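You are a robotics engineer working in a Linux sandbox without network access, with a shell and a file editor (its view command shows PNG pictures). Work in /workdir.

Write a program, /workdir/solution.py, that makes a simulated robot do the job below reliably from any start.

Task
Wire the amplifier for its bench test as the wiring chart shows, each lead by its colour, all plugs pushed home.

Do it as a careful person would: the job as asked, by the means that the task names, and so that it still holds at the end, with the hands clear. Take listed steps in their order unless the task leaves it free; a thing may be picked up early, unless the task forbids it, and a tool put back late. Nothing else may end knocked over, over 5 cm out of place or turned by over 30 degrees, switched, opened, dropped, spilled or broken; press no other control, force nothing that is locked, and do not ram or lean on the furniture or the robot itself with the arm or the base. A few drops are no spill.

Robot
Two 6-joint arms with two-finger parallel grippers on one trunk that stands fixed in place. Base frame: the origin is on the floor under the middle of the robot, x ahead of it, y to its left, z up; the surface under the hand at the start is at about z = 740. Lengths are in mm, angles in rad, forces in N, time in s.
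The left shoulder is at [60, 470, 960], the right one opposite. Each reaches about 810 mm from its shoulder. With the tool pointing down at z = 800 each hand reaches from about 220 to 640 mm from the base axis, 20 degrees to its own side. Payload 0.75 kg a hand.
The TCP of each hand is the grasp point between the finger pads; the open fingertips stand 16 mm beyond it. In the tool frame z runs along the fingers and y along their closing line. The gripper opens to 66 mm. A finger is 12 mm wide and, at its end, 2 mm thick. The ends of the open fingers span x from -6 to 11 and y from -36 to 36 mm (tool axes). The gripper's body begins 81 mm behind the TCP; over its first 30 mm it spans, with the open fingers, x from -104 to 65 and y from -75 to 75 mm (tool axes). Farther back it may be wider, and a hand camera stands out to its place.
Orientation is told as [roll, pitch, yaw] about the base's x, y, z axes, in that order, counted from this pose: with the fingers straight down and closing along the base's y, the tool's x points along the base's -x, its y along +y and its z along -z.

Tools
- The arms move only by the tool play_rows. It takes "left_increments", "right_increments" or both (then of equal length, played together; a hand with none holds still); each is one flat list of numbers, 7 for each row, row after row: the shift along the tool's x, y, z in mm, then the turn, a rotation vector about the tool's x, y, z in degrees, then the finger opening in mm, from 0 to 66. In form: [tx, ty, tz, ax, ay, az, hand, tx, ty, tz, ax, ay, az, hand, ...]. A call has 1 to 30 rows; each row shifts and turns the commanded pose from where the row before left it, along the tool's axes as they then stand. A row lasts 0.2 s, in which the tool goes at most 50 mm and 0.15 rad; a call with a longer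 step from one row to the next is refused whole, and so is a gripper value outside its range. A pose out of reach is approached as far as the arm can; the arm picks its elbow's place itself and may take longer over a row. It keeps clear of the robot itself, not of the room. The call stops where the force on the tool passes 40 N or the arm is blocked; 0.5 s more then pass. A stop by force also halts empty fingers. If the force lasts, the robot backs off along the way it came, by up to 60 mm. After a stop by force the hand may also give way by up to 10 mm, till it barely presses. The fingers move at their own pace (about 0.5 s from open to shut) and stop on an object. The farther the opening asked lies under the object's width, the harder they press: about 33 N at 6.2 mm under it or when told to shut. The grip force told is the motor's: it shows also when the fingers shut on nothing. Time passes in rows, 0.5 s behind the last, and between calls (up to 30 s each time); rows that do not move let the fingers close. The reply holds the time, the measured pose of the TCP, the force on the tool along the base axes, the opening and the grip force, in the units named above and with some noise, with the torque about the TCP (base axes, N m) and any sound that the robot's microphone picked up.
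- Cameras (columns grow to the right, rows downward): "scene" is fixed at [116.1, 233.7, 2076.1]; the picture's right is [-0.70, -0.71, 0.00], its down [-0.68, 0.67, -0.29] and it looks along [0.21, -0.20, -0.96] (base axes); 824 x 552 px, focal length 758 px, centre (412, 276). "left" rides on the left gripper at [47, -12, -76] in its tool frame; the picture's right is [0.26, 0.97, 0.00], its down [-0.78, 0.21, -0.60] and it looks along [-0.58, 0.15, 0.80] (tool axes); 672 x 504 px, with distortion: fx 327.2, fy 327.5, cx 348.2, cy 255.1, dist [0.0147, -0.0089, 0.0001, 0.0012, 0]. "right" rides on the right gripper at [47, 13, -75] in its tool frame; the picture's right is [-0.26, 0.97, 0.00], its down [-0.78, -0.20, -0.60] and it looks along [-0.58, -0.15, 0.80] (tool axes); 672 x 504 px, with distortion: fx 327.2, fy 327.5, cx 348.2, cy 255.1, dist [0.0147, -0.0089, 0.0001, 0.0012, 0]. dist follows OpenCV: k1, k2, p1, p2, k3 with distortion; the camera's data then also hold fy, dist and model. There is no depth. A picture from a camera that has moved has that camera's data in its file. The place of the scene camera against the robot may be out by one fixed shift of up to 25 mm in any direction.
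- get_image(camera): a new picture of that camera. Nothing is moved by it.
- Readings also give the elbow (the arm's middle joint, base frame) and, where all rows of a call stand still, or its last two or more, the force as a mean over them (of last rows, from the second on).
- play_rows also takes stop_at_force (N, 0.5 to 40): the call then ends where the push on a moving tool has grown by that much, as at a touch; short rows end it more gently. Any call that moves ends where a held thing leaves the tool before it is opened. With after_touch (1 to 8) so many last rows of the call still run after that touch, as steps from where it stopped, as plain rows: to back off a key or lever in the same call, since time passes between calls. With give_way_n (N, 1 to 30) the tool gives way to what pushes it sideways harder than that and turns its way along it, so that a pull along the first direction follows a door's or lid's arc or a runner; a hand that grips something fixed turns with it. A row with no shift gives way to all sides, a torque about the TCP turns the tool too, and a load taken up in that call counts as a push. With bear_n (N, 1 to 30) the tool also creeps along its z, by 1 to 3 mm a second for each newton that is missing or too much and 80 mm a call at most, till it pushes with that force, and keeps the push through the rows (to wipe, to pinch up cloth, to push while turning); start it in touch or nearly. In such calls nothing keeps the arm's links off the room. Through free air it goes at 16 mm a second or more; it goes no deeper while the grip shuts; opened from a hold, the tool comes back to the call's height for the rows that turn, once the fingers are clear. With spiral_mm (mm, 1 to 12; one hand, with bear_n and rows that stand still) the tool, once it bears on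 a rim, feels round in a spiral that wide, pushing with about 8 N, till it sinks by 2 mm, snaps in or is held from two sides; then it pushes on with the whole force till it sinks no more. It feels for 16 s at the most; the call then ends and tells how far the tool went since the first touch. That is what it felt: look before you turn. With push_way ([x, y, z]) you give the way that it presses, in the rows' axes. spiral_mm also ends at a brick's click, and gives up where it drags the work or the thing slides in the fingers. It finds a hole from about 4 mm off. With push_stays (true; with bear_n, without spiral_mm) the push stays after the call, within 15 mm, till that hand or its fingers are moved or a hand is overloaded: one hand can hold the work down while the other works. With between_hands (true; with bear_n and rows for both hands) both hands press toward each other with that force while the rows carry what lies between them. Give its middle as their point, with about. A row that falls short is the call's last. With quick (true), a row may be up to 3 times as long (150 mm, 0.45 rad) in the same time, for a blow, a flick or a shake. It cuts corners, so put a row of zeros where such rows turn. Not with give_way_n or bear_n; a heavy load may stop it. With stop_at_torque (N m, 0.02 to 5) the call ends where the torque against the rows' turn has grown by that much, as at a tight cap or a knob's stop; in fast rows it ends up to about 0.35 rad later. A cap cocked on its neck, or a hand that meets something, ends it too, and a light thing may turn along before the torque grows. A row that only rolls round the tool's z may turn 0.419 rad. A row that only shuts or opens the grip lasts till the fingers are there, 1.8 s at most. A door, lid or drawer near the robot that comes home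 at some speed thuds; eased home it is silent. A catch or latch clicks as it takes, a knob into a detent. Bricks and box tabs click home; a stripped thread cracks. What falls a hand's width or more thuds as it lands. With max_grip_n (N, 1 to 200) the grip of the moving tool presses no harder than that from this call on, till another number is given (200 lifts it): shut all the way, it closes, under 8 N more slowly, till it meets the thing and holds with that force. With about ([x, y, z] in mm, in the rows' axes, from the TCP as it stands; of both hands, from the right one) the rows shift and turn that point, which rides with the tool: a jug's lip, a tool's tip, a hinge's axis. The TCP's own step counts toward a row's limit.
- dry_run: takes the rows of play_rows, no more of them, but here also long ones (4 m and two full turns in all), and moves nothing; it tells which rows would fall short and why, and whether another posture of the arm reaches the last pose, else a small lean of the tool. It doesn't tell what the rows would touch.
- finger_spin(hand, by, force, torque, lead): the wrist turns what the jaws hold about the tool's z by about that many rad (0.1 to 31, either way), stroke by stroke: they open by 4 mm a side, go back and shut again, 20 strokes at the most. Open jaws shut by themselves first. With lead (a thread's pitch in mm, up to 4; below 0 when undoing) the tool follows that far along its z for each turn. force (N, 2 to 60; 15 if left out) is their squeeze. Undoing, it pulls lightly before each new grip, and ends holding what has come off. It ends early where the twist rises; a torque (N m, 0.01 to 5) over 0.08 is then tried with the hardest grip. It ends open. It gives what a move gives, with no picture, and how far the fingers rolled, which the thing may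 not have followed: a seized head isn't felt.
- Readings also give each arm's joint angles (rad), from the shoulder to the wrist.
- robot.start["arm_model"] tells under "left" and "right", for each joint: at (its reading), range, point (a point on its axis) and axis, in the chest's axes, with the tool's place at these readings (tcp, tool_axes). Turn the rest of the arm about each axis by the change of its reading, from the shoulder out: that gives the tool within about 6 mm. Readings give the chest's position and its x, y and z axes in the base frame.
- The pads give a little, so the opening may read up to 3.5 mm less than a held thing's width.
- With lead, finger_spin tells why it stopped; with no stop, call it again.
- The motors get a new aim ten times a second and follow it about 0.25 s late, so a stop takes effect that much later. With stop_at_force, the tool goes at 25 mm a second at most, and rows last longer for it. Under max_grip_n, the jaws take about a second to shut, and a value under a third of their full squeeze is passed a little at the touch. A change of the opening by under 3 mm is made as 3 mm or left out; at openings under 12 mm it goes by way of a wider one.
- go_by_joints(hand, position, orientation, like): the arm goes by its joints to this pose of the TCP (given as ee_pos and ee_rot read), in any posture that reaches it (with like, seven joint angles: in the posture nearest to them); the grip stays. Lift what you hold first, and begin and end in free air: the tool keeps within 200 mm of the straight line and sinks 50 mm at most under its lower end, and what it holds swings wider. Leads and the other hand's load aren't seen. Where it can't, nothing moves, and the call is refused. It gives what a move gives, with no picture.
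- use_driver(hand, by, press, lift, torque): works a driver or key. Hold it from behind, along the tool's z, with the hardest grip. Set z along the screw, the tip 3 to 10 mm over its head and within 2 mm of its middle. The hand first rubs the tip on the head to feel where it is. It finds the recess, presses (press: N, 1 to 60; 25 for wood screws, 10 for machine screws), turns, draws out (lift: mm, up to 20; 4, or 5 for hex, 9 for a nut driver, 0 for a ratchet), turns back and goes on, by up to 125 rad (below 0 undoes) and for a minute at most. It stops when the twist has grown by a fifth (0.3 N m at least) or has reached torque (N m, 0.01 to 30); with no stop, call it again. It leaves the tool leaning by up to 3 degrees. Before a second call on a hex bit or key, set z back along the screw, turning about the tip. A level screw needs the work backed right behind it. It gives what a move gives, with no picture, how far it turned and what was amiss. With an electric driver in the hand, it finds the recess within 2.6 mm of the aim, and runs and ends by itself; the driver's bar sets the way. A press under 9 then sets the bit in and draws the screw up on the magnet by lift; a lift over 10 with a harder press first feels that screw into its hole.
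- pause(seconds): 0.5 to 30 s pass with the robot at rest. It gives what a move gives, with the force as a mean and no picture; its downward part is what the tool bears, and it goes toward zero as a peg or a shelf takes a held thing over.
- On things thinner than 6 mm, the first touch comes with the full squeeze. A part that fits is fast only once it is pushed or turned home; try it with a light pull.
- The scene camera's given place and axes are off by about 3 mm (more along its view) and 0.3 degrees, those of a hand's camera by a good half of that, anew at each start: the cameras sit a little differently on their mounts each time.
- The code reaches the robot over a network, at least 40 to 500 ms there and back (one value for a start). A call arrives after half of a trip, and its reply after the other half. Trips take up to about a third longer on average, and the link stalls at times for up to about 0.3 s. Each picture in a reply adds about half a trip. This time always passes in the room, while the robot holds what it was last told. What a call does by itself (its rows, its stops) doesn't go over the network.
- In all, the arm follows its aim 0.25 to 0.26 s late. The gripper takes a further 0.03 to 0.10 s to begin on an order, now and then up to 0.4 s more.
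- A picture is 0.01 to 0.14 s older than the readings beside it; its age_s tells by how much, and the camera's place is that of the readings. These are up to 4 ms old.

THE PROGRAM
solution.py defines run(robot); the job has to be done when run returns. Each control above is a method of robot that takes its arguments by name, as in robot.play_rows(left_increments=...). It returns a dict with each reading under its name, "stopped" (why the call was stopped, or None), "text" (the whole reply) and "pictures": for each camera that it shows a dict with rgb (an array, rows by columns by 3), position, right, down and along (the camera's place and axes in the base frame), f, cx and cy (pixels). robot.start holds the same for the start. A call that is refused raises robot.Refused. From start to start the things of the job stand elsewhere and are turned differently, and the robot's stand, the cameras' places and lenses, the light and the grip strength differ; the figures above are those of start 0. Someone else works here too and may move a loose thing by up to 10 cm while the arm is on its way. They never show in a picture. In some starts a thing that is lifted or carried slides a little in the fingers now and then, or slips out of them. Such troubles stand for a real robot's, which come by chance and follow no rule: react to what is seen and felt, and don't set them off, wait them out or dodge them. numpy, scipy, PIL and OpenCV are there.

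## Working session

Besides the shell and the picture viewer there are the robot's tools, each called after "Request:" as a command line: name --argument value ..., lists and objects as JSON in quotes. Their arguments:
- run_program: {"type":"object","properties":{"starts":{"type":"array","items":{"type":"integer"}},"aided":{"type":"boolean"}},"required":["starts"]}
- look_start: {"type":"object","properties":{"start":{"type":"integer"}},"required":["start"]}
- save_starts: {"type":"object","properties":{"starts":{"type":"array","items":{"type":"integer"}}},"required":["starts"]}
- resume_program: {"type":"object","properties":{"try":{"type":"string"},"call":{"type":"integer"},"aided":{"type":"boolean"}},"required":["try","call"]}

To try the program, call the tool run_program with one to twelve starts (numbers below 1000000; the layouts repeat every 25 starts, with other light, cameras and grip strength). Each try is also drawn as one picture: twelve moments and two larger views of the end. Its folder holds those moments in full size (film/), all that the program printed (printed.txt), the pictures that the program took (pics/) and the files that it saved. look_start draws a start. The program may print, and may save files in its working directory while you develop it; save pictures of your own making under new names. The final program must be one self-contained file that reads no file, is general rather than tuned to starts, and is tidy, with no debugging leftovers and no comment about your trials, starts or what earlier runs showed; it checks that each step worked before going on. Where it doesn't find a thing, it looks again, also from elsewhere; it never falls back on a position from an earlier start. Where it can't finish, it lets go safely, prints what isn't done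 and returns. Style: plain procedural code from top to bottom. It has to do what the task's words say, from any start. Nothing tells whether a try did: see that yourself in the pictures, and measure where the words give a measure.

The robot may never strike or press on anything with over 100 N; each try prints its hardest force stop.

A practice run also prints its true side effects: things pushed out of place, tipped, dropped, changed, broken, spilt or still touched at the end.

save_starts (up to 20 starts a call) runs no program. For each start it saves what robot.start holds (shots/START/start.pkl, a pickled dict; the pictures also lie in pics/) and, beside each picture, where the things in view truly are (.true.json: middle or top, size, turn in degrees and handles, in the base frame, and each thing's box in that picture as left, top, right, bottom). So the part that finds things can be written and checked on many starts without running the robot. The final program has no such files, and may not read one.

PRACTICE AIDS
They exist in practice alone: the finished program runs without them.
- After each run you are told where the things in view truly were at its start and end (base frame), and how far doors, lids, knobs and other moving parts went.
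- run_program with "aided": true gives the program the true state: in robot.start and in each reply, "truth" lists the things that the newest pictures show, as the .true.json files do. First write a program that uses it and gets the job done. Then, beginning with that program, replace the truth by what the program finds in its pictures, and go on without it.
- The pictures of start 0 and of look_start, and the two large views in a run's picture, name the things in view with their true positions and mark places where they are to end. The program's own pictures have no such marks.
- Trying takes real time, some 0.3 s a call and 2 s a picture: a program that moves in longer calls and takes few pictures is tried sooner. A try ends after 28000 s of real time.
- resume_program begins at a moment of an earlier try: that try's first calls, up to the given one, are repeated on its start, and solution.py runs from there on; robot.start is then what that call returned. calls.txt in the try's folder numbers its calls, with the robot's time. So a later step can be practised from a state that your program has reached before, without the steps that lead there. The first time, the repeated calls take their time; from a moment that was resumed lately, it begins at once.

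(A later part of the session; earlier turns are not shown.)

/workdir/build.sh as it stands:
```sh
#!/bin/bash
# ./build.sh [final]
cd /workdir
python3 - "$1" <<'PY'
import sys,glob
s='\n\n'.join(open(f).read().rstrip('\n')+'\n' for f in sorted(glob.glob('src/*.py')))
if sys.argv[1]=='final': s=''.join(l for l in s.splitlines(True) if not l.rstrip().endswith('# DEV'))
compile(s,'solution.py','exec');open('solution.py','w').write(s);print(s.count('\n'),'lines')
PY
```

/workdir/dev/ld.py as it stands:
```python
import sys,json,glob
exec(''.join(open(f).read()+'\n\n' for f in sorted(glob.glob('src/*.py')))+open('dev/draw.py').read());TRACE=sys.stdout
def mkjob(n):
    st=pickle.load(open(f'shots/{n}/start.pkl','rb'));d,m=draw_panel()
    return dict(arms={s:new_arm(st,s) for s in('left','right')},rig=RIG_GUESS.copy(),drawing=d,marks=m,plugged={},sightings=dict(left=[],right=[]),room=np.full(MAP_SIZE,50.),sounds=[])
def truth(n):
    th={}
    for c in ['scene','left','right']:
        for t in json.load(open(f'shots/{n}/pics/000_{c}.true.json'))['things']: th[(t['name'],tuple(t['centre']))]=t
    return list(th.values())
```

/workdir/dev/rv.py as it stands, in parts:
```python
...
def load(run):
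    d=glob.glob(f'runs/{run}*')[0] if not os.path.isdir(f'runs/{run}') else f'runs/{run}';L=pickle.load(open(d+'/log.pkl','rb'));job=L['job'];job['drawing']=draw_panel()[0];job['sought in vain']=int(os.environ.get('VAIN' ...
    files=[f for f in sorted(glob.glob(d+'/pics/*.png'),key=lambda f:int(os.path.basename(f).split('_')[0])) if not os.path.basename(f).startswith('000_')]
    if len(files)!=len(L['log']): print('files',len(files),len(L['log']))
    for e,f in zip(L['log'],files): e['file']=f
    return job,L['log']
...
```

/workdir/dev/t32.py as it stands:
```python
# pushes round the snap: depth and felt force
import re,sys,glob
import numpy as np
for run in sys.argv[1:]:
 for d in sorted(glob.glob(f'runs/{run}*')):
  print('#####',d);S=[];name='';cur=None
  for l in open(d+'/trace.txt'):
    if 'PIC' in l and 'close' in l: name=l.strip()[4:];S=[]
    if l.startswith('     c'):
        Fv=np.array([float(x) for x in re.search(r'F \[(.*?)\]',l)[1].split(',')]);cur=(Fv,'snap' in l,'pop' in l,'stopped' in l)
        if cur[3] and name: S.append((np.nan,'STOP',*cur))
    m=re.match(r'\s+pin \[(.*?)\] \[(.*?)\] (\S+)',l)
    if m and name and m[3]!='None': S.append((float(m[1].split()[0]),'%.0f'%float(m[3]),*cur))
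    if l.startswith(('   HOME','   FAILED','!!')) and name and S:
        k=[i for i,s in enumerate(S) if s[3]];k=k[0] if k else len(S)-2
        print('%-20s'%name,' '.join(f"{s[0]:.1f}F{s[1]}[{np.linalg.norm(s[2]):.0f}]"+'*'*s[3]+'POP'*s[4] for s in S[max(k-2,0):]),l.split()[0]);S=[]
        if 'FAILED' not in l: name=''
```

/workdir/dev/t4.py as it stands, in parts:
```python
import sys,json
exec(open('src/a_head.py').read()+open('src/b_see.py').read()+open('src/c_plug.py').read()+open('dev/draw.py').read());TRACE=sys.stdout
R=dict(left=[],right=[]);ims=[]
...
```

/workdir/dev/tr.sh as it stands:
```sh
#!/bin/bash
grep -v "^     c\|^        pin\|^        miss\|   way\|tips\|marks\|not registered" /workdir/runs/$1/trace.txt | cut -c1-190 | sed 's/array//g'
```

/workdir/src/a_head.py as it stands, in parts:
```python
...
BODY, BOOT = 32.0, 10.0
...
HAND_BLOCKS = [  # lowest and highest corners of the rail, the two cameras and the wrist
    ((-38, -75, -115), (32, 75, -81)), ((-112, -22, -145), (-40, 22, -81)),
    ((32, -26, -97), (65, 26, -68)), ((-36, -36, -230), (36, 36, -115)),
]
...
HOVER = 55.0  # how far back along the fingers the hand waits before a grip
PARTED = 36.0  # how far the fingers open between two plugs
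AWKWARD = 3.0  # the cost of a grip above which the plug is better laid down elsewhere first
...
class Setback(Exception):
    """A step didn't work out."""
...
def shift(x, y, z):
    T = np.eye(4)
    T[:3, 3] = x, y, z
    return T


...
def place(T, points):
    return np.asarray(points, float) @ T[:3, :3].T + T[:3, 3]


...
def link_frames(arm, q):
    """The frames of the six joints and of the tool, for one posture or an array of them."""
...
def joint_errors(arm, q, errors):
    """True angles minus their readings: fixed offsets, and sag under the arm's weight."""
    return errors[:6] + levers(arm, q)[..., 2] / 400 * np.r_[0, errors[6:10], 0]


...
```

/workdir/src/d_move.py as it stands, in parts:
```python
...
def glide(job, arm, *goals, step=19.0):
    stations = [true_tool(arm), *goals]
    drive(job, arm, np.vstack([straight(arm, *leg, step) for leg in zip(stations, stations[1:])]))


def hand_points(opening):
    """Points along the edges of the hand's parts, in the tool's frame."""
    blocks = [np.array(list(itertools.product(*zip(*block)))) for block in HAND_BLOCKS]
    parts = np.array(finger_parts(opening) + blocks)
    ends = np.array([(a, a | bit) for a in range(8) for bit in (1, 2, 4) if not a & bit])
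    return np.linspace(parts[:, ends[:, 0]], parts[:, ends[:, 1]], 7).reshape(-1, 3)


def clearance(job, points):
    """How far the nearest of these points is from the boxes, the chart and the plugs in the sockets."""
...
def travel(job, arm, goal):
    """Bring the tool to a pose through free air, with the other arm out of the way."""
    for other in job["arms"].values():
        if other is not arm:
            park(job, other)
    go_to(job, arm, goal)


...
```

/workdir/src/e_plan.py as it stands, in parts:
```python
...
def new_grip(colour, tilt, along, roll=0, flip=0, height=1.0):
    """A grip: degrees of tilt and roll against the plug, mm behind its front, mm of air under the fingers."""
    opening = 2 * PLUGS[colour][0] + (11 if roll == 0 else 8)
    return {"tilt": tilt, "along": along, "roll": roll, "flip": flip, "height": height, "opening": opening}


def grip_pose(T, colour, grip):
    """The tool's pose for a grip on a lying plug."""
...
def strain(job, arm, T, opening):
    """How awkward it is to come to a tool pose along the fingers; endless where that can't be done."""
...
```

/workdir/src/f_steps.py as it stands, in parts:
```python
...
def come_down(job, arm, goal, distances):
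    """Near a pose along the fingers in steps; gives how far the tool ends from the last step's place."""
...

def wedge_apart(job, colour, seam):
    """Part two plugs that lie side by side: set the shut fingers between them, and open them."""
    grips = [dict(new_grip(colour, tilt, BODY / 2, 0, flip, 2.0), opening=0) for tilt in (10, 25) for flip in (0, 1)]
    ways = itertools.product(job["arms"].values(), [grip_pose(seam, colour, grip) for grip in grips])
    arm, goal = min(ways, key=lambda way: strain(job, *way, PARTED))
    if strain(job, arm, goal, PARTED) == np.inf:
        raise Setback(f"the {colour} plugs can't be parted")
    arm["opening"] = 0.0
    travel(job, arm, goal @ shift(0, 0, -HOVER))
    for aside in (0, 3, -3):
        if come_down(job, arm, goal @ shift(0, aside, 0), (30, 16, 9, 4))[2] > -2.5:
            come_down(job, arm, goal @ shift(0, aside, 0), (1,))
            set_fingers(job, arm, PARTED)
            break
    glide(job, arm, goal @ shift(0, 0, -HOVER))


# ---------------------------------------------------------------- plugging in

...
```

```bash
cd /workdir && dev/tr.sh 021_start82 | cut -c1-200; grep -n "pop\|stopped" runs/021_start82/trace.txt | cut -c1-220
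```

```text
   PIC 0 scan
   found black [([ 344.3, -245.4,  746.1,   81.1])]
   PIC 1 scan
   found black []
   PIC 2 scan
   found black [([ 343.8, -237.9,  748.8,   81.4])]
== direct black battery OUT 5.19 ('right', {'tilt': 20, 'along': 16, 'roll': 10, 'flip': 0, 'height': 1.0, 'opening': 20.54}, 'crowd 3.65')
== relay 3.27 ('right', {'tilt': 20, 'along': 16, 'roll': 26, 'flip': 0, 'height': 1.0, 'opening': 20.54}, ([ 300. , -180. ,  748.8,  111.4]), 'crowd 0.30')
   PIC 3 hover black
   hover [-8.4 13.1  6.5 47.  -1.2 -2.7]
   crowding 5.16 more 4.86
== direct black battery OUT 6.95 ('right', {'tilt': 20, 'along': 16, 'roll': 0, 'flip': 0, 'height': 1.0, 'opening': 23.54}, 'crowd 5.53')
== relay 5.80 ('right', {'tilt': 0, 'along': 8, 'roll': 20, 'flip': 0, 'height': 4.5, 'opening': 20.54}, ([ 300. , -180. ,  746.4,  109. ]), 'crowd 2.06')
   PIC 4 hover black
!! setback the black plug isn't where it was
   PIC 5 scan
   found black [([ 343.5, -246.2,  745.6,   80.7]), ([ 327.4, -244.8,  746.5,   78.8])]
== wedge [ 335.5 -245.5  746.4] 80.68247112603068
   off [ 0.2  1.2 -1.1]
   off [ 0.4  1.3 -3.3]
   PIC 6 scan
   found black [([ 378.2, -248.3,  746.1,   80.1]), ([ 310.8, -247.2,  746.3,   90.8])]
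== direct black battery OUT 1.10 ('right', {'tilt': 20, 'along': 16, 'roll': 0, 'flip': 0, 'height': 1.0, 'opening': 23.54}, 'crowd 0.00')
   PIC 7 hover black
   hover [ 0.8  0.9  0.7 -0.3  0.9 -0. ]
   crowding 0.00 more 0.00
   off [-0.7 -0.7  0.6]
   PIC 8 near black
   near [ 0.2 -0.4 -0.2 -1.7 -0.2 -0.1] agree 1.00 [ 377.8 -247.3  746.7] [-1.1 -4.6]
   off [ 0.3 -1.  -0.5]
   PIC 9 held battery OUT
   held [ 0.  -0.   2.8 -1.3 -1.9 -0.7] agree 0.66 first 0.66
   roll -10.0 0.7698225448700329
   PIC 10 close battery OUT
   held [-0.1 -0.1 -0.   0.   0.   0.1] agree 0.67 first 0.67
   socket 0.76211554 [ 0.  -0.1 -0.1]
   HOME battery OUT
   PIC 11 scan
   found black [([ 377.4, -306.8,  746. ,   71.4])]
== direct black DC 1.09 ('right', {'tilt': 20, 'along': 16, 'roll': 0, 'flip': 0, 'height': 1.0, 'opening': 23.54}, 'crowd 0.00')
   PIC 12 hover black
   hover [ 1.2  2.   0.5  8.5 -0.7  2.4]
   crowding 3.67 more 3.67
== direct black DC 4.72 ('right', {'tilt': 20, 'along': 16, 'roll': 0, 'flip': 0, 'height': 1.0, 'opening': 23.54}, 'crowd 3.67')
== relay 4.39 ('right', {'tilt': 10, 'along': 8, 'roll': 32, 'flip': 0, 'height': 1.0, 'opening': 20.54}, ([ 330. , -300. ,  746. ,  103.8]), 'crowd 0.59')
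   PIC 13 hover black
!! setback the black plug isn't where it was
   PIC 14 scan
   found black [([ 377.7, -306.7,  745. ,   73.1]), ([ 370.3, -295.5,  746. ,   71.6])]
== direct black DC 2.06 ('right', {'tilt': 20, 'along': 16, 'roll': 0, 'flip': 0, 'height': 1.0, 'opening': 23.54}, 'crowd 0.00')
   PIC 15 hover black
   hover [ 1.2  1.1  1.6 20.8  0.2  0.7]
   crowding 3.51 more 3.51
== direct black DC 5.56 ('right', {'tilt': 20, 'along': 16, 'roll': 0, 'flip': 0, 'height': 1.0, 'opening': 23.54}, 'crowd 3.51')
== relay 5.56 ('right', {'tilt': 20, 'along': 16, 'roll': 32, 'flip': 0, 'height': 4.5, 'opening': 20.54}, ([ 330. , -300. ,  746.3,  103.8]), 'crowd 0.00')
   PIC 16 hover black
   hover [ -5.7  -2.8   2.8 -20.8   9.    4.8]
   crowding 2.77 more 2.77
== direct black DC 4.30 ('right', {'tilt': 20, 'along': 16, 'roll': 0, 'flip': 0, 'height': 1.0, 'opening': 23.54}, 'crowd 2.47')
== relay 5.07 ('right', {'tilt': 40, 'along': 25, 'roll': 26, 'flip': 0, 'height': 1.0, 'opening': 20.54}, ([ 420. , -300. ,  751.8,   76.9]), 'crowd 0.80')
   PIC 17 hover black
   hover [-6.3 -1.5  2.   9.  -9.4 -5.7]
   crowding 0.37 more -0.43
   off [-1.2  1.1  1.4]
   PIC 18 near black
   near [ 0.7  3.2 -1.  12.2  2.4  2.6] agree 0.45 [ 375.3 -315.9  751.4] [-2.4  0.5]
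!! setback the black plug isn't where it was
   PIC 19 scan
   found black [([ 377.6, -306.5,  745.7,   72. ])]
== direct black DC 3.10 ('right', {'tilt': 20, 'along': 16, 'roll': 0, 'flip': 0, 'height': 1.0, 'opening': 23.54}, 'crowd 0.01')
== relay 3.55 ('right', {'tilt': -10, 'along': 16, 'roll': 0, 'flip': 0, 'height': 1.0, 'opening': 23.54}, ([ 420. , -300. ,  745.7,   72. ]), 'crowd 0.01')
   PIC 20 hover black
   hover [ 0.4  1.6  0.3 22.1  2.   1.7]
   crowding 3.53 more 3.52
== direct black DC 6.26 ('right', {'tilt': 30, 'along': 16, 'roll': 0, 'flip': 0, 'height': 1.0, 'opening': 23.54}, 'crowd 3.11')
== relay 6.61 ('right', {'tilt': 20, 'along': 16, 'roll': 32, 'flip': 0, 'height': 4.5, 'opening': 20.54}, ([ 330. , -300. ,  746. ,  103.4]), 'crowd 0.00')
   PIC 21 hover black
   hover [ -3.3  -3.3   5.9 -16.3  -1.4  -0.9]
   crowding 2.52 more 2.52
== direct black DC 5.08 ('right', {'tilt': 30, 'along': 16, 'roll': 0, 'flip': 0, 'height': 1.0, 'opening': 23.54}, 'crowd 1.96')
== relay 6.19 ('right', {'tilt': 30, 'along': 16, 'roll': 0, 'flip': 0, 'height': 1.0, 'opening': 23.54}, ([ 420. , -300. ,  751.5,  102.6]), 'crowd 1.96')
   PIC 22 hover black
   hover [ 4.3  4.5 -3.6 13.9 -1.   1. ]
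   crowding 2.84 more 0.88
   off [ 0.1 -0.3 -1.1]
   PIC 23 near black
   near [ 0.5  0.3 -0.5  0.6 -1.2  0.6] agree 0.88 [ 377.2 -304.2  745.7] [0.8 0.2]
   off [ 0.2 -0.5 -0.7]
!! setback stopped in row 3 (right hand): the force on the tool passed its limit at 40 N (the readings are from after the stop); the commanded pose is now the measured one
   off [-0.   0.3 -0.1]
   PIC 24 scan
   found black [([ 382.7, -303.7,  745.4,   79.8])]
== direct black DC 5.34 ('right', {'tilt': 15, 'along': 24, 'roll': 0, 'flip': 0, 'height': 1.0, 'opening': 23.54}, 'crowd 0.30')
== relay 5.60 ('right', {'tilt': -10, 'along': 16, 'roll': 0, 'flip': 0, 'height': 1.0, 'opening': 23.54}, ([ 360. , -150. ,  745.4,  109.8]), 'crowd 0.00')
   PIC 25 hover black
   hover [ 1.   0.9  1.  18.2  1.1  0.1]
   crowding 3.70 more 3.70
== direct black DC 8.98 ('right', {'tilt': 25, 'along': 24, 'roll': 0, 'flip': 0, 'height': 1.0, 'opening': 23.54}, 'crowd 3.76')
== relay 8.63 ('right', {'tilt': 30, 'along': 16, 'roll': 32, 'flip': 0, 'height': 4.5, 'opening': 20.54}, ([ 360. , -120. ,  746.3,   79.7]), 'crowd 0.00')
   PIC 26 hover black
   hover [ -6.7  -2.6   3.8 -19.8   4.4   4. ]
   crowding 2.44 more 2.44
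== direct black DC 7.60 ('right', {'tilt': 25, 'along': 24, 'roll': 0, 'flip': 0, 'height': 1.0, 'opening': 23.54}, 'crowd 2.45')
== relay 8.22 ('right', {'tilt': -10, 'along': 16, 'roll': -26, 'flip': 0, 'height': 1.0, 'opening': 20.54}, ([ 360. , -150. ,  751.7,   82.7]), 'crowd 1.73')
   PIC 27 hover black
   hover [ 7.7  2.6 -2.4 17.5 -4.4 -4.4]
   crowding 1.57 more -0.16
   off [1.  1.3 0.4]
   PIC 28 near black
   near [-0.4 -0.  -0.2 -0.1 -0.2  0.2] agree 0.90 [ 382.3 -302.3  746.1] [-0.7 -3.5]
   off [-0.3  0.3 -0. ]
   off [-1.3 -1.6 -1.9]
   off [0.5 0.4 0.4]
   PIC 29 scan
   found black [([ 362.9, -146.4,  746. ,   76.8])]
== direct black DC 3.29 ('right', {'tilt': 20, 'along': 12, 'roll': 10, 'flip': 0, 'height': 1.0, 'opening': 20.54}, 'crowd 1.18')
   PIC 30 hover black
   hover [1.  0.3 0.7 3.3 0.2 0.6]
   crowding 1.34 more 0.16
   off [0.5 0.3 0.6]
   PIC 31 near black
   near [ 0.1  0.2 -0.1 -0.4  0.2 -0. ] agree 0.92 [ 362.7 -145.2  746.6] [-0.8 -1.1]
   off [-0.1 -1.1  0.6]
   PIC 32 held DC
   held [ 0.2 -0.3  1.2 -0.1  0.9 -1.3] agree 0.89 first 0.89
   roll -10.0 1.0507777888739152
   PIC 33 close DC
   held [-0.1 -0.1 -0.1 -0.   0.   0.2] agree 0.90 first 0.90
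   socket 0.97800446 [ 0.  -0.3  0.2]
   HOME DC
65:     c16 r t=672 [ 250.6 -242.2  979.6] q [ 93  -3 190 -10 118  97] lag [  7 -27 -18   2  11  -5] F [1.2, 0.0, -6.1] gap 65.9 pop 
262:     c65 r t=794 [ 379.3 -306.3  759.6] q [  20   63  212  138   47 -237] lag [0 0 0 0 0 0] F [2.6, -0.5, 0.4] gap 15.3  stopped in row 3 (right hand): the force on the tool passed its limit at 40 N (the readings are
263:!! setback stopped in row 3 (right hand): the force on the tool passed its limit at 40 N (the readings are from after the stop); the commanded pose is now the measured one
```

```bash
cd /workdir && sed -n 40,68p runs/021_start82/trace.txt | grep -v miss | cut -c1-200; python3 dev/rv.py 021_start82 5,6,7,11,12,13,23,24,25 0
```

```text
   PIC 5 scan
   tips [array([231.8, 209.8]), array([447.1, 156.5])] [array([231.5, 209.8]), array([447.4, 156.3])]
   marks 8 good 8 median 0.59 rig [ 550.4 -105.8  778.1    0.6] [ 1.   0.2 -0.2 -1.3  0.5  2.1  0.1 -0.  -0.3 -0.2] [ 3.1 -0.4  1.3]
   found black [array([ 343.5, -246.2,  745.6,   80.7]), array([ 327.4, -244.8,  746.5,   78.8])]
== wedge [ 335.5 -245.5  746.4] 80.68247112603068
   way 0 straight 14
     c8 r t=658 [ 339.1 -235.2  815.5] q [ 74  58 173 -10  95 253] lag [  1  -3 -12  -1   1   9] F [-6.2, -3.8, 2.6] gap 0.0  
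     c9 r t=659 [ 336.9 -240.2  790. ] q [ 73  63 176 -11  88 254] lag [ 1 -2  3 -5 -2  8] F [1.6, 2.4, 5.2] gap 0.0  
     c10 r t=660 [ 335.5 -243.2  775.9] q [ 73  66 178 -12  84 254] lag [ 1  1  0 -7  2 11] F [2.1, 2.9, 3.6] gap 0.0  
     c11 r t=661 [ 334.9 -245.7  769. ] q [ 73  68 178 -13  83 255] lag [-1  1  1 -2 -8  1] F [0.0, -0.2, 4.6] gap 0.0  
     c12 r t=663 [ 336.6 -245.8  764.3] q [ 73  69 178 -13  81 255] lag [ 1  1  5 -1 -7  1] F [1.9, 2.2, 4.1] gap 0.0  
   off [ 0.2  1.2 -1.1]
     c13 r t=664 [ 336.7 -245.8  763.4] q [ 72  69 178 -13  80 255] lag [ 1  8  3 -2 -6  2] F [0.9, 2.9, 12.8] gap 0.0  
   off [ 0.4  1.3 -3.3]
     c14 r t=667 [ 339.6 -244.2  764.9] q [ 72  69 178 -12  79 255] lag [ 5 11  7 -6  0  7] F [4.3, 1.2, -0.1] gap 35.8  
     c15 r t=668 [ 335.5 -238.1  810.5] q [ 74  59 174 -10  96 254] lag [  3 -37  -9  -2   3  -4] F [-0.7, -2.2, -7.5] gap 35.8  
   way 0 straight 14
     c16 r t=672 [ 250.6 -242.2  979.6] q [ 93  -3 190 -10 118  97] lag [  7 -27 -18   2  11  -5] F [1.2, 0.0, -6.1] gap 65.9 pop 
   PIC 6 scan
   tips [array([231.3, 209.8]), array([447.9, 156. ])] [array([231.5, 209.8]), array([447.4, 156.3])]
```

View /workdir/v/a.png

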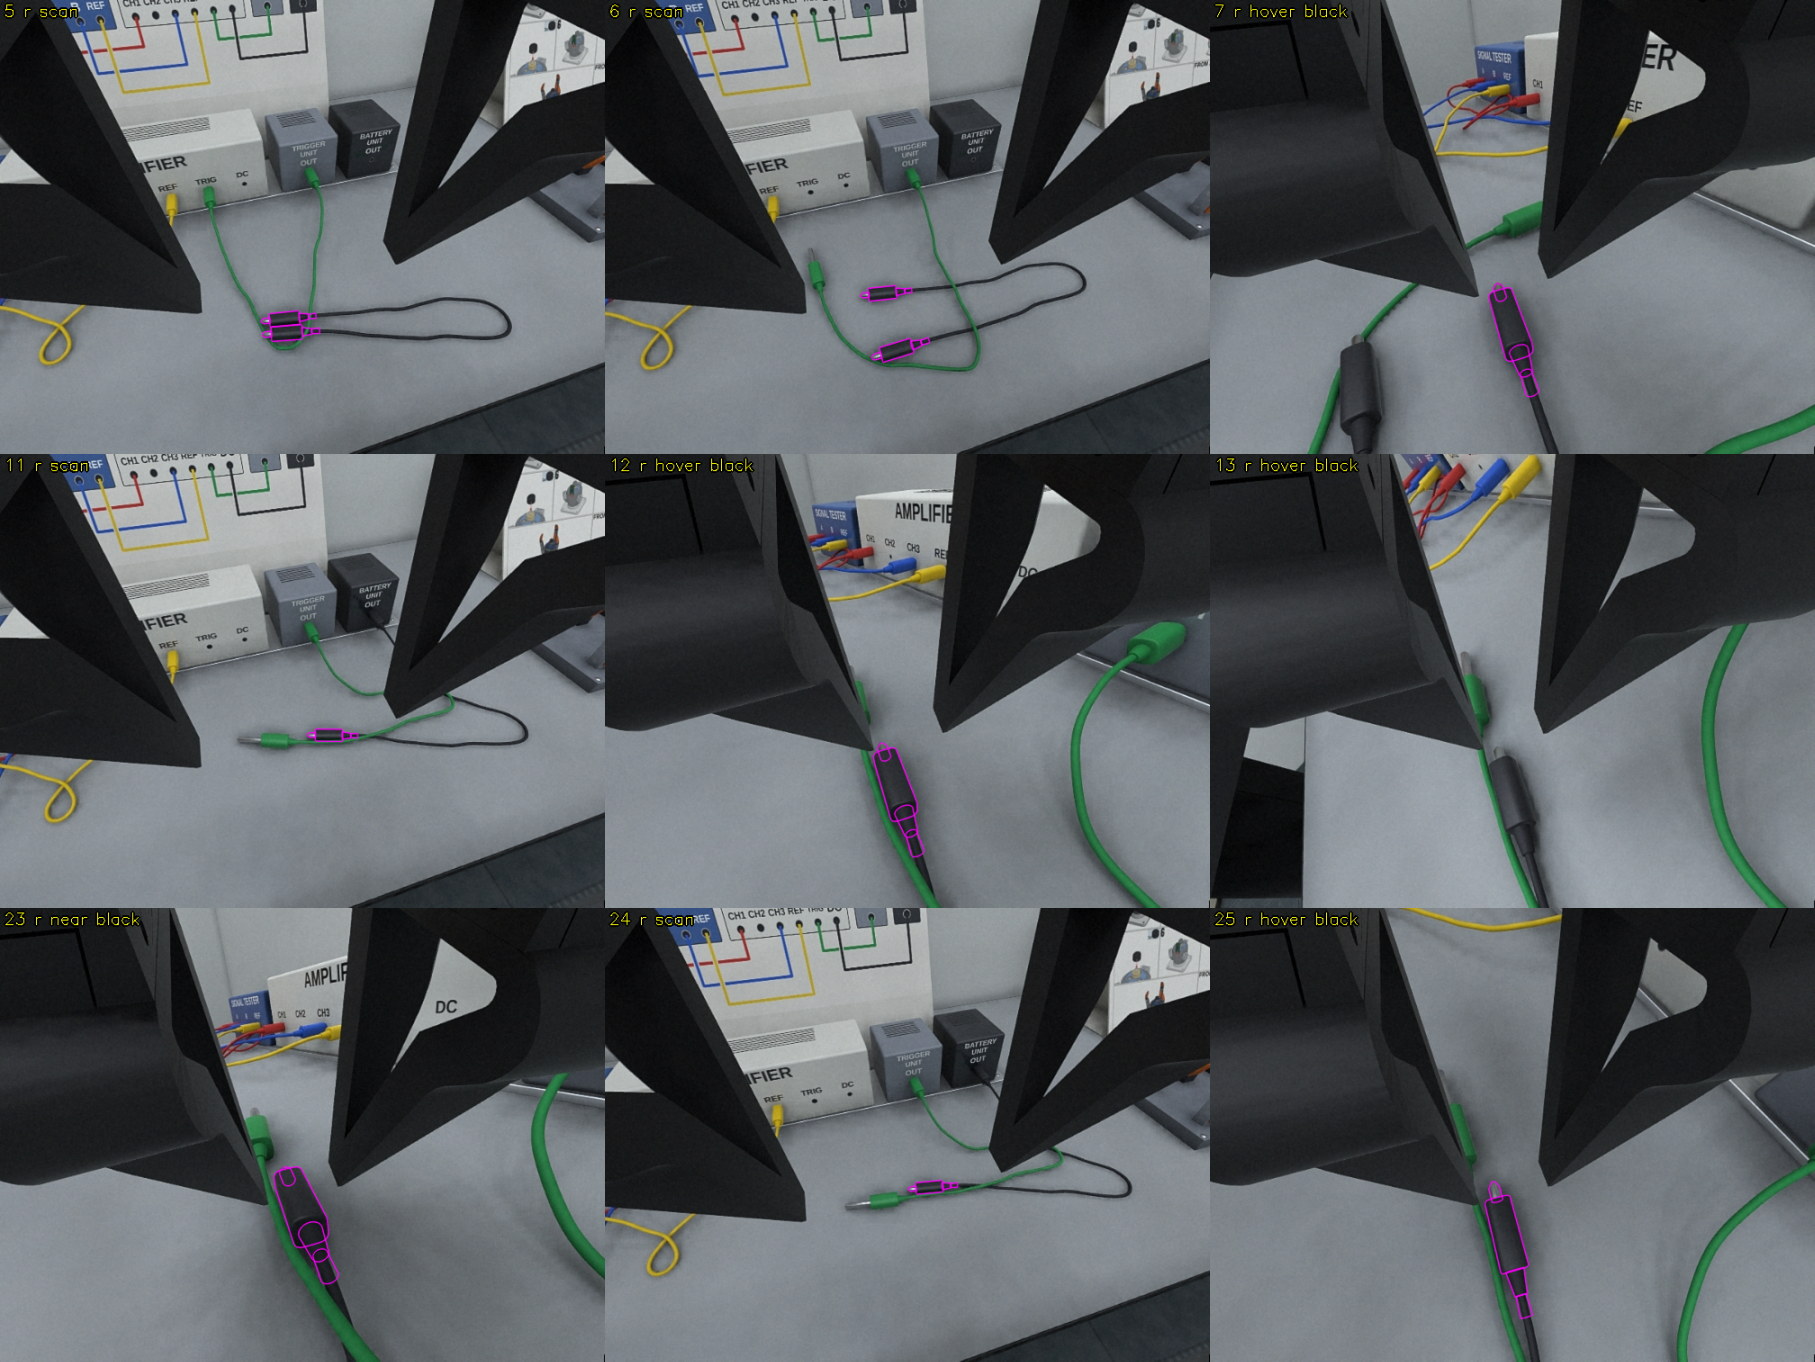

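```bash
cd /workdir && python3 - <<'PY'
p='src/f_steps.py';s=open(p).read()
a=s.index('def wedge_apart');b=s.index('# ---------------------------------------------------------------- plugging in')
s=s[:a]+'''def wedge_apart(job, colour, seam):
    """Set the shut fingers between two plugs, and push one aside: toward the boxes, where cords go slack."""
    grips = [dict(new_grip(colour, tilt, BODY / 2, 0, flip, 3.0), opening=0) for tilt in (10, 25) for flip in (0, 1)]
    ways = itertools.product(job["arms"].values(), [grip_pose(seam, colour, grip) for grip in grips])
    arm, goal = min(ways, key=lambda way: strain(job, *way, PARTING))
    if strain(job, arm, goal, PARTING) == np.inf:
        raise Setback(f"the {colour} plugs can't be parted")
    arm["opening"], pushed = 0.0, goal @ shift(0, np.copysign(PARTING, goal[0, 1]), 0)
    travel(job, arm, goal @ shift(0, 0, -HOVER))
    for aside in (0, 3, -3):
        if come_down(job, arm, goal @ shift(0, aside, 0), (30, 16, 8, 2))[2] > -3:
            return glide(job, arm, pushed, pushed @ shift(0, 0, -HOVER), step=8)
    raise Setback(f"the fingers don't get between the {colour} plugs")


'''+s[b:]
open(p,'w').write(s)
p='src/a_head.py';s=open(p).read()
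s=s.replace('''PARTED = 36.0  # how far the fingers open between two plugs''','''PARTING = 22.0  # how far a plug is pushed from another that lies against it''')
open(p,'w').write(s)
PY
python3 dev/mk_res.py 020_start82 68 "battery OUT,DC"
```

```text
1634 lines
```

Request:
resume_program --try "020_start82" --call 417 --aided true

```text
start 82: the program ran to its end; ended at 753 s after 78 calls; force stops 0; side effects: none; picture: runs/022_start82/film.png
truly, at the start (base frame, mm): red lead middle [513.0, -50.0, 743.0]; red plug middle [483.0, -186.0, 746.0], turned -24.0 degrees; red plug middle [451.0, -165.0, 746.0], turned 137.0 degrees; blue lead middle [368.0, 157.0, 743.0]; blue plug middle [383.0, 20.0, 746.0], turned 169.0 degrees; blue plug middle [345.0, 21.0, 746.0], turned 8.0 degrees; yellow lead middle [286.0, 37.0, 743.0]; yellow plug middle [335.0, -92.0, 746.0], turned 23.0 degrees; yellow plug middle [298.0, -101.0, 746.0], turned 23.0 degrees; green lead middle [465.0, -446.0, 743.0]; green plug middle [524.0, -313.0, 747.0], turned -10.0 degrees; green plug middle [488.0, -302.0, 747.0], turned 157.0 degrees; black lead middle [306.0, -378.0, 743.0]; black plug middle [346.0, -248.0, 746.0], turned 0.0 degrees; black plug middle [309.0, -242.0, 746.0], turned 160.0 degrees
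truly, at the end (base frame, mm): red lead middle [505.0, 119.0, 755.0]; red plug middle [541.0, 20.0, 778.0], turned -91.0 degrees; red plug middle [541.0, 210.0, 778.0], turned -90.0 degrees; blue lead middle [445.0, 65.0, 764.0]; blue plug middle [541.0, 160.0, 778.0], turned 108.0 degrees; blue plug middle [541.0, -84.0, 778.0], turned -92.0 degrees; yellow lead middle [438.0, -12.0, 761.0]; yellow plug middle [541.0, -136.0, 778.0], turned 153.0 degrees; yellow plug middle [541.0, 110.0, 778.0], turned 82.0 degrees; green lead middle [439.0, -322.0, 758.0]; green plug middle [549.0, -340.0, 778.0], turned -89.0 degrees; green plug middle [549.0, -188.0, 778.0], turned -89.0 degrees; black lead middle [416.0, -346.0, 756.0]; black plug middle [539.0, -445.0, 778.0], turned -90.0 degrees; black plug middle [539.0, -240.0, 778.0], turned -89.0 degrees; finger link middle [369.0, -685.0, 778.0], turned 90.0 degrees
```

```bash
cd /workdir && dev/tr.sh 022_start82 | cut -c1-200; grep -A16 "== wedge" runs/022_start82/trace.txt | grep -v miss | cut -c1-200; python3 dev/t32.py 022; python3 dev/mk_res.py 019_start32 66 "battery OUT,DC"
```

```text
   PIC 0 scan
   found black [([ 344.4, -245.5,  746. ,   81. ]), ([ 328.2, -244.3,  746.9,   78.6])]
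== wedge [ 336.3 -244.9  746.4] 80.97557470740853
   off [ 0.1  0.7 -0.8]
   PIC 1 scan
   found black [([ 364.9, -250.7,  746. ,   71.7]), ([ 327.6, -244.7,  746.9,   78.1])]
== direct black battery OUT 1.37 ('right', {'tilt': 20, 'along': 16, 'roll': 0, 'flip': 0, 'height': 1.0, 'opening': 23.54}, 'crowd 0.00')
   PIC 2 hover black
   hover [0.2 0.3 0.4 1.3 1.3 0.1]
   crowding 0.00 more 0.00
   off [ 0.3 -0.3 -0.7]
   PIC 3 near black
   near [ 0.5 -0.2 -0.1 -2.3 -0.  -0.1] agree 1.00 [ 365.1 -250.   746.7] [-1.3 -4.4]
   off [-0.3  0.9  0.2]
   PIC 4 held battery OUT
   held [ 0.5 -0.1  0.6  7.3 -1.  -0.1] agree 0.52 first 0.52
   roll -10.0 0.6629100710831175
   PIC 5 close battery OUT
   held [-0.1 -0.  -0.  -0.  -0.   0. ] agree 0.68 first 0.68
   socket 0.78159875 [ 0.  -0.2 -0.1]
   HOME battery OUT
   PIC 6 scan
   found black [([ 341.7, -266.3,  746.3,   66.3])]
== direct black DC 1.54 ('right', {'tilt': 30, 'along': 16, 'roll': 0, 'flip': 0, 'height': 1.0, 'opening': 23.54}, 'crowd 0.00')
   PIC 7 hover black
   hover [ 1.  -0.3  0.7  0.8  0.7 -0.2]
   crowding 0.00 more 0.00
   off [ 0.2 -0.1 -0.3]
   PIC 8 near black
   near [ 0.3  0.  -0.8 -1.6 -0.6  0.1] agree 0.99 [ 342.5 -265.2  746.3] [ 0. -4.]
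   off [-1.5 -0.3  0.3]
   PIC 9 held DC
   held [ 0.7 -0.   1.4  1.4 -0.3  0. ] agree 0.76 first 0.76
   roll -10.0 0.7240404094836796
   PIC 10 close DC
   held [-0.1 -0.  -0.   0.   0.   0. ] agree 0.73 first 0.73
   socket 0.96751565 [ 0.  -0.2  0.3]
   HOME DC
== wedge [ 336.3 -244.9  746.4] 80.97557470740853
   way 0 straight 14
     c3 r t=636 [ 335.4 -236.1  814.5] q [ 74  58 174 -11  96 253] lag [ -6  -1 -12   2  -2   2] F [-6.3, -4.0, 2.9] gap 0.0  
     c4 r t=637 [ 338.1 -239.9  790.9] q [ 73  63 175 -12  89 254] lag [-5 -1  5 -2 -6 -3] F [1.5, 2.7, 4.4] gap 0.0  
     c5 r t=638 [ 336.1 -242.9  776.3] q [ 73  66 177 -12  84 254] lag [-5 -1  3 -4 -6 -4] F [2.0, 2.1, 3.9] gap 0.0  
     c6 r t=639 [ 336.9 -244.   769. ] q [ 73  68 177 -12  82 255] lag [-5 -1  6 -3 -8 -5] F [1.3, 2.1, 3.6] gap 0.0  
     c7 r t=641 [ 336.9 -245.5  763. ] q [ 72  69 178 -13  80 254] lag [-4  1  5 -3 -6 -1] F [2.8, 2.3, 4.7] gap 0.0  
   off [ 0.1  0.7 -0.8]
     c8 r t=644 [ 356.7 -241.7  809. ] q [ 70  63 168 -11  97 249] lag [  3 -36 -16   0  10  -3] F [-1.5, -2.0, -6.8] gap 0.0  
   way 0 straight 14
     c9 r t=648 [ 249.2 -240.2  981.8] q [ 94  -2 189 -10 119  97] lag [  1 -29 -10   2  -2  -9] F [0.2, 0.5, -5.9] gap 65.9  
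##### runs/022_start82
5 close battery OUT  4.7F9[17] 5.1F9[23] 9.0F12[13]* 9.9F12[25] 10.1F12[28] 10.1F2[10] HOME
10 close DC          5.4F9[27] 7.8F12[19] 9.7F12[24]* 9.7F12[27] 9.7F2[16] HOME
1634 lines
```

Request:
resume_program --try "019_start32" --call 391 --aided true

```text
start 32: the program ran to its end; ended at 692 s after 78 calls; force stops 0; side effects: none; picture: runs/023_start32/film.png
truly, at the start (base frame, mm): red lead middle [513.0, -50.0, 743.0]; red plug middle [483.0, -186.0, 746.0], turned -24.0 degrees; red plug middle [451.0, -165.0, 746.0], turned 137.0 degrees; blue lead middle [368.0, 157.0, 743.0]; blue plug middle [383.0, 20.0, 746.0], turned 169.0 degrees; blue plug middle [345.0, 21.0, 746.0], turned 8.0 degrees; yellow lead middle [286.0, 37.0, 743.0]; yellow plug middle [335.0, -92.0, 746.0], turned 23.0 degrees; yellow plug middle [298.0, -101.0, 746.0], turned 23.0 degrees; green lead middle [465.0, -446.0, 743.0]; green plug middle [524.0, -313.0, 747.0], turned -10.0 degrees; green plug middle [488.0, -302.0, 747.0], turned 157.0 degrees; black lead middle [306.0, -378.0, 743.0]; black plug middle [346.0, -248.0, 746.0], turned 0.0 degrees; black plug middle [309.0, -242.0, 746.0], turned 160.0 degrees; wiring chart middle [755.0, -213.0, 891.0], turned -93.0 degrees
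truly, at the end (base frame, mm): red lead middle [495.0, 121.0, 761.0]; red plug middle [540.0, 20.0, 778.0], turned -92.0 degrees; red plug middle [541.0, 210.0, 778.0], turned -90.0 degrees; blue lead middle [491.0, 99.0, 770.0]; blue plug middle [541.0, 160.0, 777.0], turned -174.0 degrees; blue plug middle [540.0, -84.0, 778.0], turned -91.0 degrees; yellow lead middle [438.0, -10.0, 762.0]; yellow plug middle [541.0, -136.0, 778.0], turned -85.0 degrees; yellow plug middle [541.0, 110.0, 778.0], turned 90.0 degrees; green lead middle [437.0, -320.0, 757.0]; green plug middle [549.0, -340.0, 778.0], turned -88.0 degrees; green plug middle [549.0, -188.0, 778.0], turned -88.0 degrees; black lead middle [416.0, -345.0, 756.0]; black plug middle [539.0, -445.0, 778.0], turned -87.0 degrees; black plug middle [539.0, -240.0, 778.0], turned -88.0 degrees; finger link middle [369.0, -685.0, 778.0], turned 90.0 degrees
```

```bash
cd /workdir && dev/tr.sh 023_start32 | grep -v "   off\|near\|held\|crowding" | head -14 | cut -c1-160; echo; grep -n -B22 -A3 "row 13" runs/020_start40/trace.txt | grep -v " miss" | cut -c1-200 | head -40; echo; dev/tr.sh 020_start41 | grep "==\|!!\|HOME\|FAILED\|crossed" | cut -c1-190
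```

```text
   PIC 0 scan
   found black [([ 344.5, -245.9,  746.5,   81.2]), ([ 327.1, -243.6,  747.5,   80.5])]
== wedge [ 335.8 -244.7  747.4] 81.19109691356459
   PIC 1 scan
   found black [([ 364.8, -250.7,  746.9,   71.3]), ([ 328.5, -244.7,  747.3,   79.1])]
== direct black battery OUT 1.36 ('right', {'tilt': 20, 'along': 16, 'roll': 0, 'flip': 0, 'height': 1.0, 'opening': 23.54}, 'crowd 0.00')
   PIC 2 hover black
   hover [ 0.8  0.8  0.   1.8  1.4 -0.2]
   roll -10.0 0.7154394384125604
   PIC 5 close battery OUT
   socket 0.7901689 [ 0.  -0.1 -0.3]
   HOME battery OUT
   PIC 6 scan
   found black [([ 340.9, -267.6,  746.6,   66.9])]

1070-     c310 l t=585 [430.9  84.  805.1] q [-60  98 113 -63 108 142] lag [  0  -2 -19  -1   5  -4] F [-10.9, 6.3, 3.3] gap 21.2  
1072-   PIC 65 hover blue
1073-   hover [ 0.3 -0.6  0.2  0.3  0.5  0.1]
1074-   crowding 5.51 more 4.64
1075-== direct blue tester B 6.49 ('left', {'tilt': 20, 'along': 16, 'roll': 0, 'flip': 0, 'height': 1.0, 'opening': 23.7}, 'crowd 5.66')
1076-== relay 4.84 ('right', {'tilt': 40, 'along': 8, 'roll': 20, 'flip': 1, 'height': 4.5, 'opening': 20.7}, array([ 360. ,   60. ,  745. , -101.3]), 'crowd 0.00')
1077-   way 0 straight 12
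1078-     c311 l t=591 [ 289.1  401.6 1000.1] q [-27 -31 207   0 123   4] lag [ -1 -25  -6   0  11  -6] F [7.2, -3.1, 1.2] gap 21.2  
1080-   way 0 straight 13
1081-     c312 r t=594 [420.  -12.1 801.8] q [  72  101  118   99   79 -116] lag [  1  -6 -11  15   5 -13] F [-8.9, -8.5, 3.2] gap 21.8  
1083-   PIC 66 hover blue
1084-   hover [-2.3 -0.3  0.2 -2.  -0.5  0.5]
1085-   crowding 5.29 more 5.29
1086-== direct blue tester B 6.46 ('left', {'tilt': 20, 'along': 16, 'roll': 0, 'flip': 0, 'height': 1.0, 'opening': 23.7}, 'crowd 5.64')
1087-== relay 7.01 ('left', {'tilt': 40, 'along': 16, 'roll': -32, 'flip': 0, 'height': 1.0, 'opening': 20.7}, array([ 360. ,   90. ,  745.1, -100.8]), 'crowd 1.95')
1088-   way 0 straight 12
1089-     c313 r t=600 [ 289.3 -395.4 1001.6] q [ 33 -30 204  -1 121   3] lag [-30 -28 -11   7   8 -26] F [1.5, 1.8, -5.9] gap 21.8  
1091-   way 0 straight 12
1092:     c314 l t=604 [442.7  92.6 790.5] q [-50 123  82 -82 147 126] lag [0 0 0 0 0 0] F [13.1, -6.8, -4.1] gap 21.2  stopped in row 13 (left hand): the force on the tool passed its limit at 40 N (t
1093:!! setback stopped in row 13 (left hand): the force on the tool passed its limit at 40 N (the readings are from after the stop); the commanded pose is now the measured one
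1094-     c315 l t=605 [442.9  92.9 790.3] q [-50 123  82 -82 146 126] lag [ -4 -12 -12  -1   4  -1] F [-12.1, 7.0, 2.9] gap 21.2  
1095-   way 0 straight 6
1096-     c316 l t=607 [376.3  -1.6 819.2] q [-92  88 122 -24  72  51] lag [ -6 -49   0   4  -5  -7] F [9.6, -11.0, -3.9] gap 24.1  

== order ['tester A', 'CH1', 'tester B', 'CH3', 'TRIG', 'trigger OUT', 'battery OUT', 'DC', 'tester REF', 'REF']
== direct red tester A 5.36 ('left', {'tilt': 35, 'along': 16, 'roll': 0, 'flip': 0, 'height': 1.0, 'opening': 23.7}, 'crowd 3.60')
== relay 3.30 ('right', {'tilt': 20, 'along': 16, 'roll': -12, 'flip': 1, 'height': 1.0, 'opening': 20.7}, ([ 420. ,   -0. ,  746.2, -104.9]), 'crowd 0.00')
== direct red tester A inf False
== relay 3.95 ('right', {'tilt': 20, 'along': 25, 'roll': -12, 'flip': 1, 'height': 1.0, 'opening': 20.7}, ([ 420. ,   -0. ,  748.3, -104.6]), 'crowd 0.23')
== direct red tester A inf False
== relay 4.86 ('right', {'tilt': 10, 'along': 25, 'roll': -12, 'flip': 1, 'height': 1.0, 'opening': 20.7}, ([ 390. ,  -30. ,  748.7, -104.6]), 'crowd 1.00')
== direct red tester A 1.60 ('left', {'tilt': 30, 'along': 16, 'roll': 0, 'flip': 0, 'height': 1.0, 'opening': 23.7}, 'crowd 0.00')
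   HOME tester A
== direct red CH1 7.24 ('left', {'tilt': 35, 'along': 20, 'roll': 0, 'flip': 0, 'height': 1.0, 'opening': 23.7}, 'crowd 4.98')
== relay 8.20 ('right', {'tilt': -10, 'along': 16, 'roll': 0, 'flip': 0, 'height': 1.0, 'opening': 23.7}, ([390. , -60. , 746.3, -69. ]), 'crowd 5.08')
== direct red CH1 1.76 ('left', {'tilt': 30, 'along': 20, 'roll': 0, 'flip': 0, 'height': 1.0, 'opening': 23.7}, 'crowd 0.00')
   HOME CH1
== direct blue tester B inf False
== relay 2.49 ('right', {'tilt': -10, 'along': 16, 'roll': 0, 'flip': 0, 'height': 1.0, 'opening': 23.7}, ([390. , -60. , 746.3, -68. ]), 'crowd 0.00')
== direct blue tester B 1.91 ('left', {'tilt': 25, 'along': 16, 'roll': 10, 'flip': 0, 'height': 1.0, 'opening': 20.7}, 'crowd 0.00')
   HOME tester B
== direct blue CH3 inf False
== relay 3.67 ('right', {'tilt': 0, 'along': 16, 'roll': -20, 'flip': 1, 'height': 1.0, 'opening': 20.7}, ([ 420. , -180. ,  746. ,  -95.1]), 'crowd 0.00')
== direct blue CH3 2.15 ('right', {'tilt': 15, 'along': 20, 'roll': 0, 'flip': 0, 'height': 1.0, 'opening': 23.7}, 'crowd 0.00')
== direct blue CH3 6.02 ('right', {'tilt': 20, 'along': 16, 'roll': 0, 'flip': 0, 'height': 1.0, 'opening': 23.7}, 'crowd 4.04')
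== relay 3.93 ('right', {'tilt': -10, 'along': 8, 'roll': -20, 'flip': 1, 'height': 1.0, 'opening': 20.7}, ([ 390. , -180. ,  747.1,  -81.1]), 'crowd 0.66')
== direct blue CH3 2.12 ('right', {'tilt': 20, 'along': 16, 'roll': 0, 'flip': 0, 'height': 1.0, 'opening': 23.7}, 'crowd 0.00')
== direct blue CH3 5.40 ('right', {'tilt': 20, 'along': 16, 'roll': 0, 'flip': 0, 'height': 1.0, 'opening': 23.7}, 'crowd 3.37')
== relay 3.55 ('right', {'tilt': -10, 'along': 8, 'roll': -20, 'flip': 1, 'height': 1.0, 'opening': 20.7}, ([ 360. , -150. ,  747.1,  -86.2]), 'crowd 0.32')
== direct blue CH3 2.86 ('right', {'tilt': 20, 'along': 16, 'roll': -10, 'flip': 0, 'height': 1.0, 'opening': 20.7}, 'crowd 0.00')
   HOME CH3
== direct green TRIG 0.77 ('right', {'tilt': 20, 'along': 16, 'roll': 0, 'flip': 0, 'height': 1.0, 'opening': 25.64}, 'crowd 0.00')
   HOME TRIG
== direct green trigger OUT 1.31 ('right', {'tilt': 20, 'along': 16, 'roll': 0, 'flip': 0, 'height': 1.0, 'opening': 25.64}, 'crowd 0.00')
   HOME trigger OUT
== direct black battery OUT 2.56 ('right', {'tilt': 20, 'along': 12, 'roll': 10, 'flip': 0, 'height': 1.0, 'opening': 20.54}, 'crowd 0.00')
== direct black battery OUT 4.68 ('right', {'tilt': 20, 'along': 12, 'roll': 10, 'flip': 0, 'height': 1.0, 'opening': 20.54}, 'crowd 2.13')
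== relay 2.56 ('right', {'tilt': -10, 'along': 8, 'roll': 12, 'flip': 0, 'height': 1.0, 'opening': 20.54}, ([ 390. , -390. ,  745.9,   88.2]), 'crowd 0.01')
== direct black battery OUT 1.66 ('right', {'tilt': 15, 'along': 20, 'roll': 0, 'flip': 0, 'height': 1.0, 'opening': 23.54}, 'crowd 0.00')
   HOME battery OUT
== direct black DC 1.10 ('right', {'tilt': 20, 'along': 16, 'roll': 0, 'flip': 0, 'height': 1.0, 'opening': 23.54}, 'crowd 0.00')
   HOME DC
== direct yellow tester REF 1.07 ('left', {'tilt': 25, 'along': 16, 'roll': 0, 'flip': 0, 'height': 1.0, 'opening': 23.7}, 'crowd 0.00')
   HOME tester REF
== direct yellow REF inf False
== relay 2.25 ('right', {'tilt': 0, 'along': 16, 'roll': 0, 'flip': 1, 'height': 1.0, 'opening': 23.7}, ([ 330. , -150. ,  745.2,  -87.1]), 'crowd 0.00')
== direct yellow REF 1.50 ('right', {'tilt': 20, 'along': 16, 'roll': 0, 'flip': 0, 'height': 1.0, 'opening': 23.7}, 'crowd 0.00')
== direct yellow REF 5.77 ('right', {'tilt': 25, 'along': 20, 'roll': 0, 'flip': 0, 'height': 1.0, 'opening': 23.7}, 'crowd 4.00')
== relay 4.15 ('right', {'tilt': -10, 'along': 8, 'roll': -20, 'flip': 1, 'height': 1.0, 'opening': 20.7}, ([ 390. , -150. ,  746.5,  -76.9]), 'crowd 1.06')
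== direct yellow REF 1.01 ('right', {'tilt': 20, 'along': 16, 'roll': 0, 'flip': 0, 'height': 1.0, 'opening': 23.7}, 'crowd 0.00')
   HOME REF
```

```bash
cd /workdir && ./build.sh >/dev/null && cat > dev/t33.py <<'PY'
exec(open('dev/rv.py').read().split("if __name__")[0])
job,G=load('020_start40');arm=job['arms']['left'];e=G[65];job['rig']=e['rig'];job['plugged']=e['plugged'];arm['errors']=e['errors']
print(job['rig'],job['plugged'])
q=np.array([-50,123,82,-82,147,126])/100
fr=link_frames(arm,q+joint_errors(arm,q,arm['errors']))
for F in fr: print(F[:3,3])
T=fr[-1];print(np.round(T[:3,:3],2))
P=place(T,hand_points(21));print('clear',clearance(job,P),'minz',P[:,2].min(),P[P[:,2].argmin()],'maxx',P[P[:,0].argmax()])
for b in HAND_BLOCKS:
    C=place(T,np.array(list(itertools.product(*zip(*b)))));print(b,C.min(0),C.max(0),clearance(job,C))
PY
python3 dev/t33.py; python3 dev/rv.py 020_start40 64,65,66,67 0; sed -n 1094,1104p runs/020_start40/trace.txt | cut -c1-200
```

```text
[ 556.7 -116.1  777.    -0. ] {'TRIG', 'CH1', 'tester A', 'trigger OUT', 'DC', 'battery OUT'}
[ 60.2 470.  960.1]
[ 60.2 470.  960.1]
[ 312.2  329.4 1061.6]
[545.  199.6 924.1]
[545.  199.6 924.1]
[545.  199.6 924.1]
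[441.1  90.8 792.8]
[[-0.2  0.8 -0.5]
 [ 0.8 -0.1 -0.5]
 [-0.5 -0.5 -0.7]]
clear -1.5705610428655064 minz 771.2887489951166 [441.5  86.9 771.3] maxx [597.9 181.3 943.5]
((-38, -75, -115), (32, 75, -81)) [414.5  93.  788.7] [570.8 190.4 928.9] 4.135107821420547
((-112, -22, -145), (-40, 22, -81)) [473.1  39.2 855.1] [557.4 139.8 958.8] 45.92499220790421
((32, -26, -97), (65, 26, -68)) [441.8 150.6 789.3] [506.7 201.  853.8] 23.367166602785915
((-36, -36, -230), (36, 36, -115)) [463.8 118.6 830. ] [597.9 250.9 982.4] 36.82401176950418
     c315 l t=605 [442.9  92.9 790.3] q [-50 123  82 -82 146 126] lag [ -4 -12 -12  -1   4  -1] F [-12.1, 7.0, 2.9] gap 21.2  
   way 0 straight 6
     c316 l t=607 [376.3  -1.6 819.2] q [-92  88 122 -24  72  51] lag [ -6 -49   0   4  -5  -7] F [9.6, -11.0, -3.9] gap 24.1  
        miss [  1.3 -22.6  -2.9   3.4   2.   -2.1] [-2 -2  2  2 -2 -2] sag [ -2.9 -18.7 -10.1   1.1   1.4  -3.3] fr [ 3.  16.8 10.7  1.5  7.3  2.7]
     c317 l t=609 [382.5 -20.7 803.2] q [-93  95 115 -23  69  50] lag [-1 -8 -8 -1 -7  2] F [-7.7, 10.9, 3.1] gap 24.1  
        miss [ 5.  -6.3 12.7 -3.3 -1.1  8. ] [-2  2 -2  1 -2 -2] sag [ -1.2 -20.6  -4.8   1.1   1.1  -1.1] fr [ 2.4 15.   8.9  1.5  7.4  2. ]
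     c318 l t=610 [384.3 -23.5 789.8] q [-93  99 113 -23  67  50] lag [ -2  -8 -10  -4  -7   7] F [-7.0, 10.9, 3.4] gap 24.1  
        miss [ 1.9 -2.2  3.9 -4.  -0.4  6.1] [-1  2 -2 -2 -2  2] sag [ -1.2 -21.1  -3.4   0.3   1.    0.2] fr [ 2.4 14.4  8.5  1.8  7.4  2.5]
     c319 l t=611 [385.2 -26.1 783.4] q [-93 101 111 -23  67  50] lag [ -1  -9 -10  -6  -2   9] F [-5.8, 7.2, 3.1] gap 24.1  
        miss [ 2.2 -2.3  1.6 -4.8  4.6  6.6] [-1  2 -2 -2 -2  2] sag [ -1.2 -21.5  -2.9  -0.6   1.8   1.4] fr [ 2.4 14.   8.3  2.   7.1  2.9]
   off [-0.7 -0.2  0.9]
```

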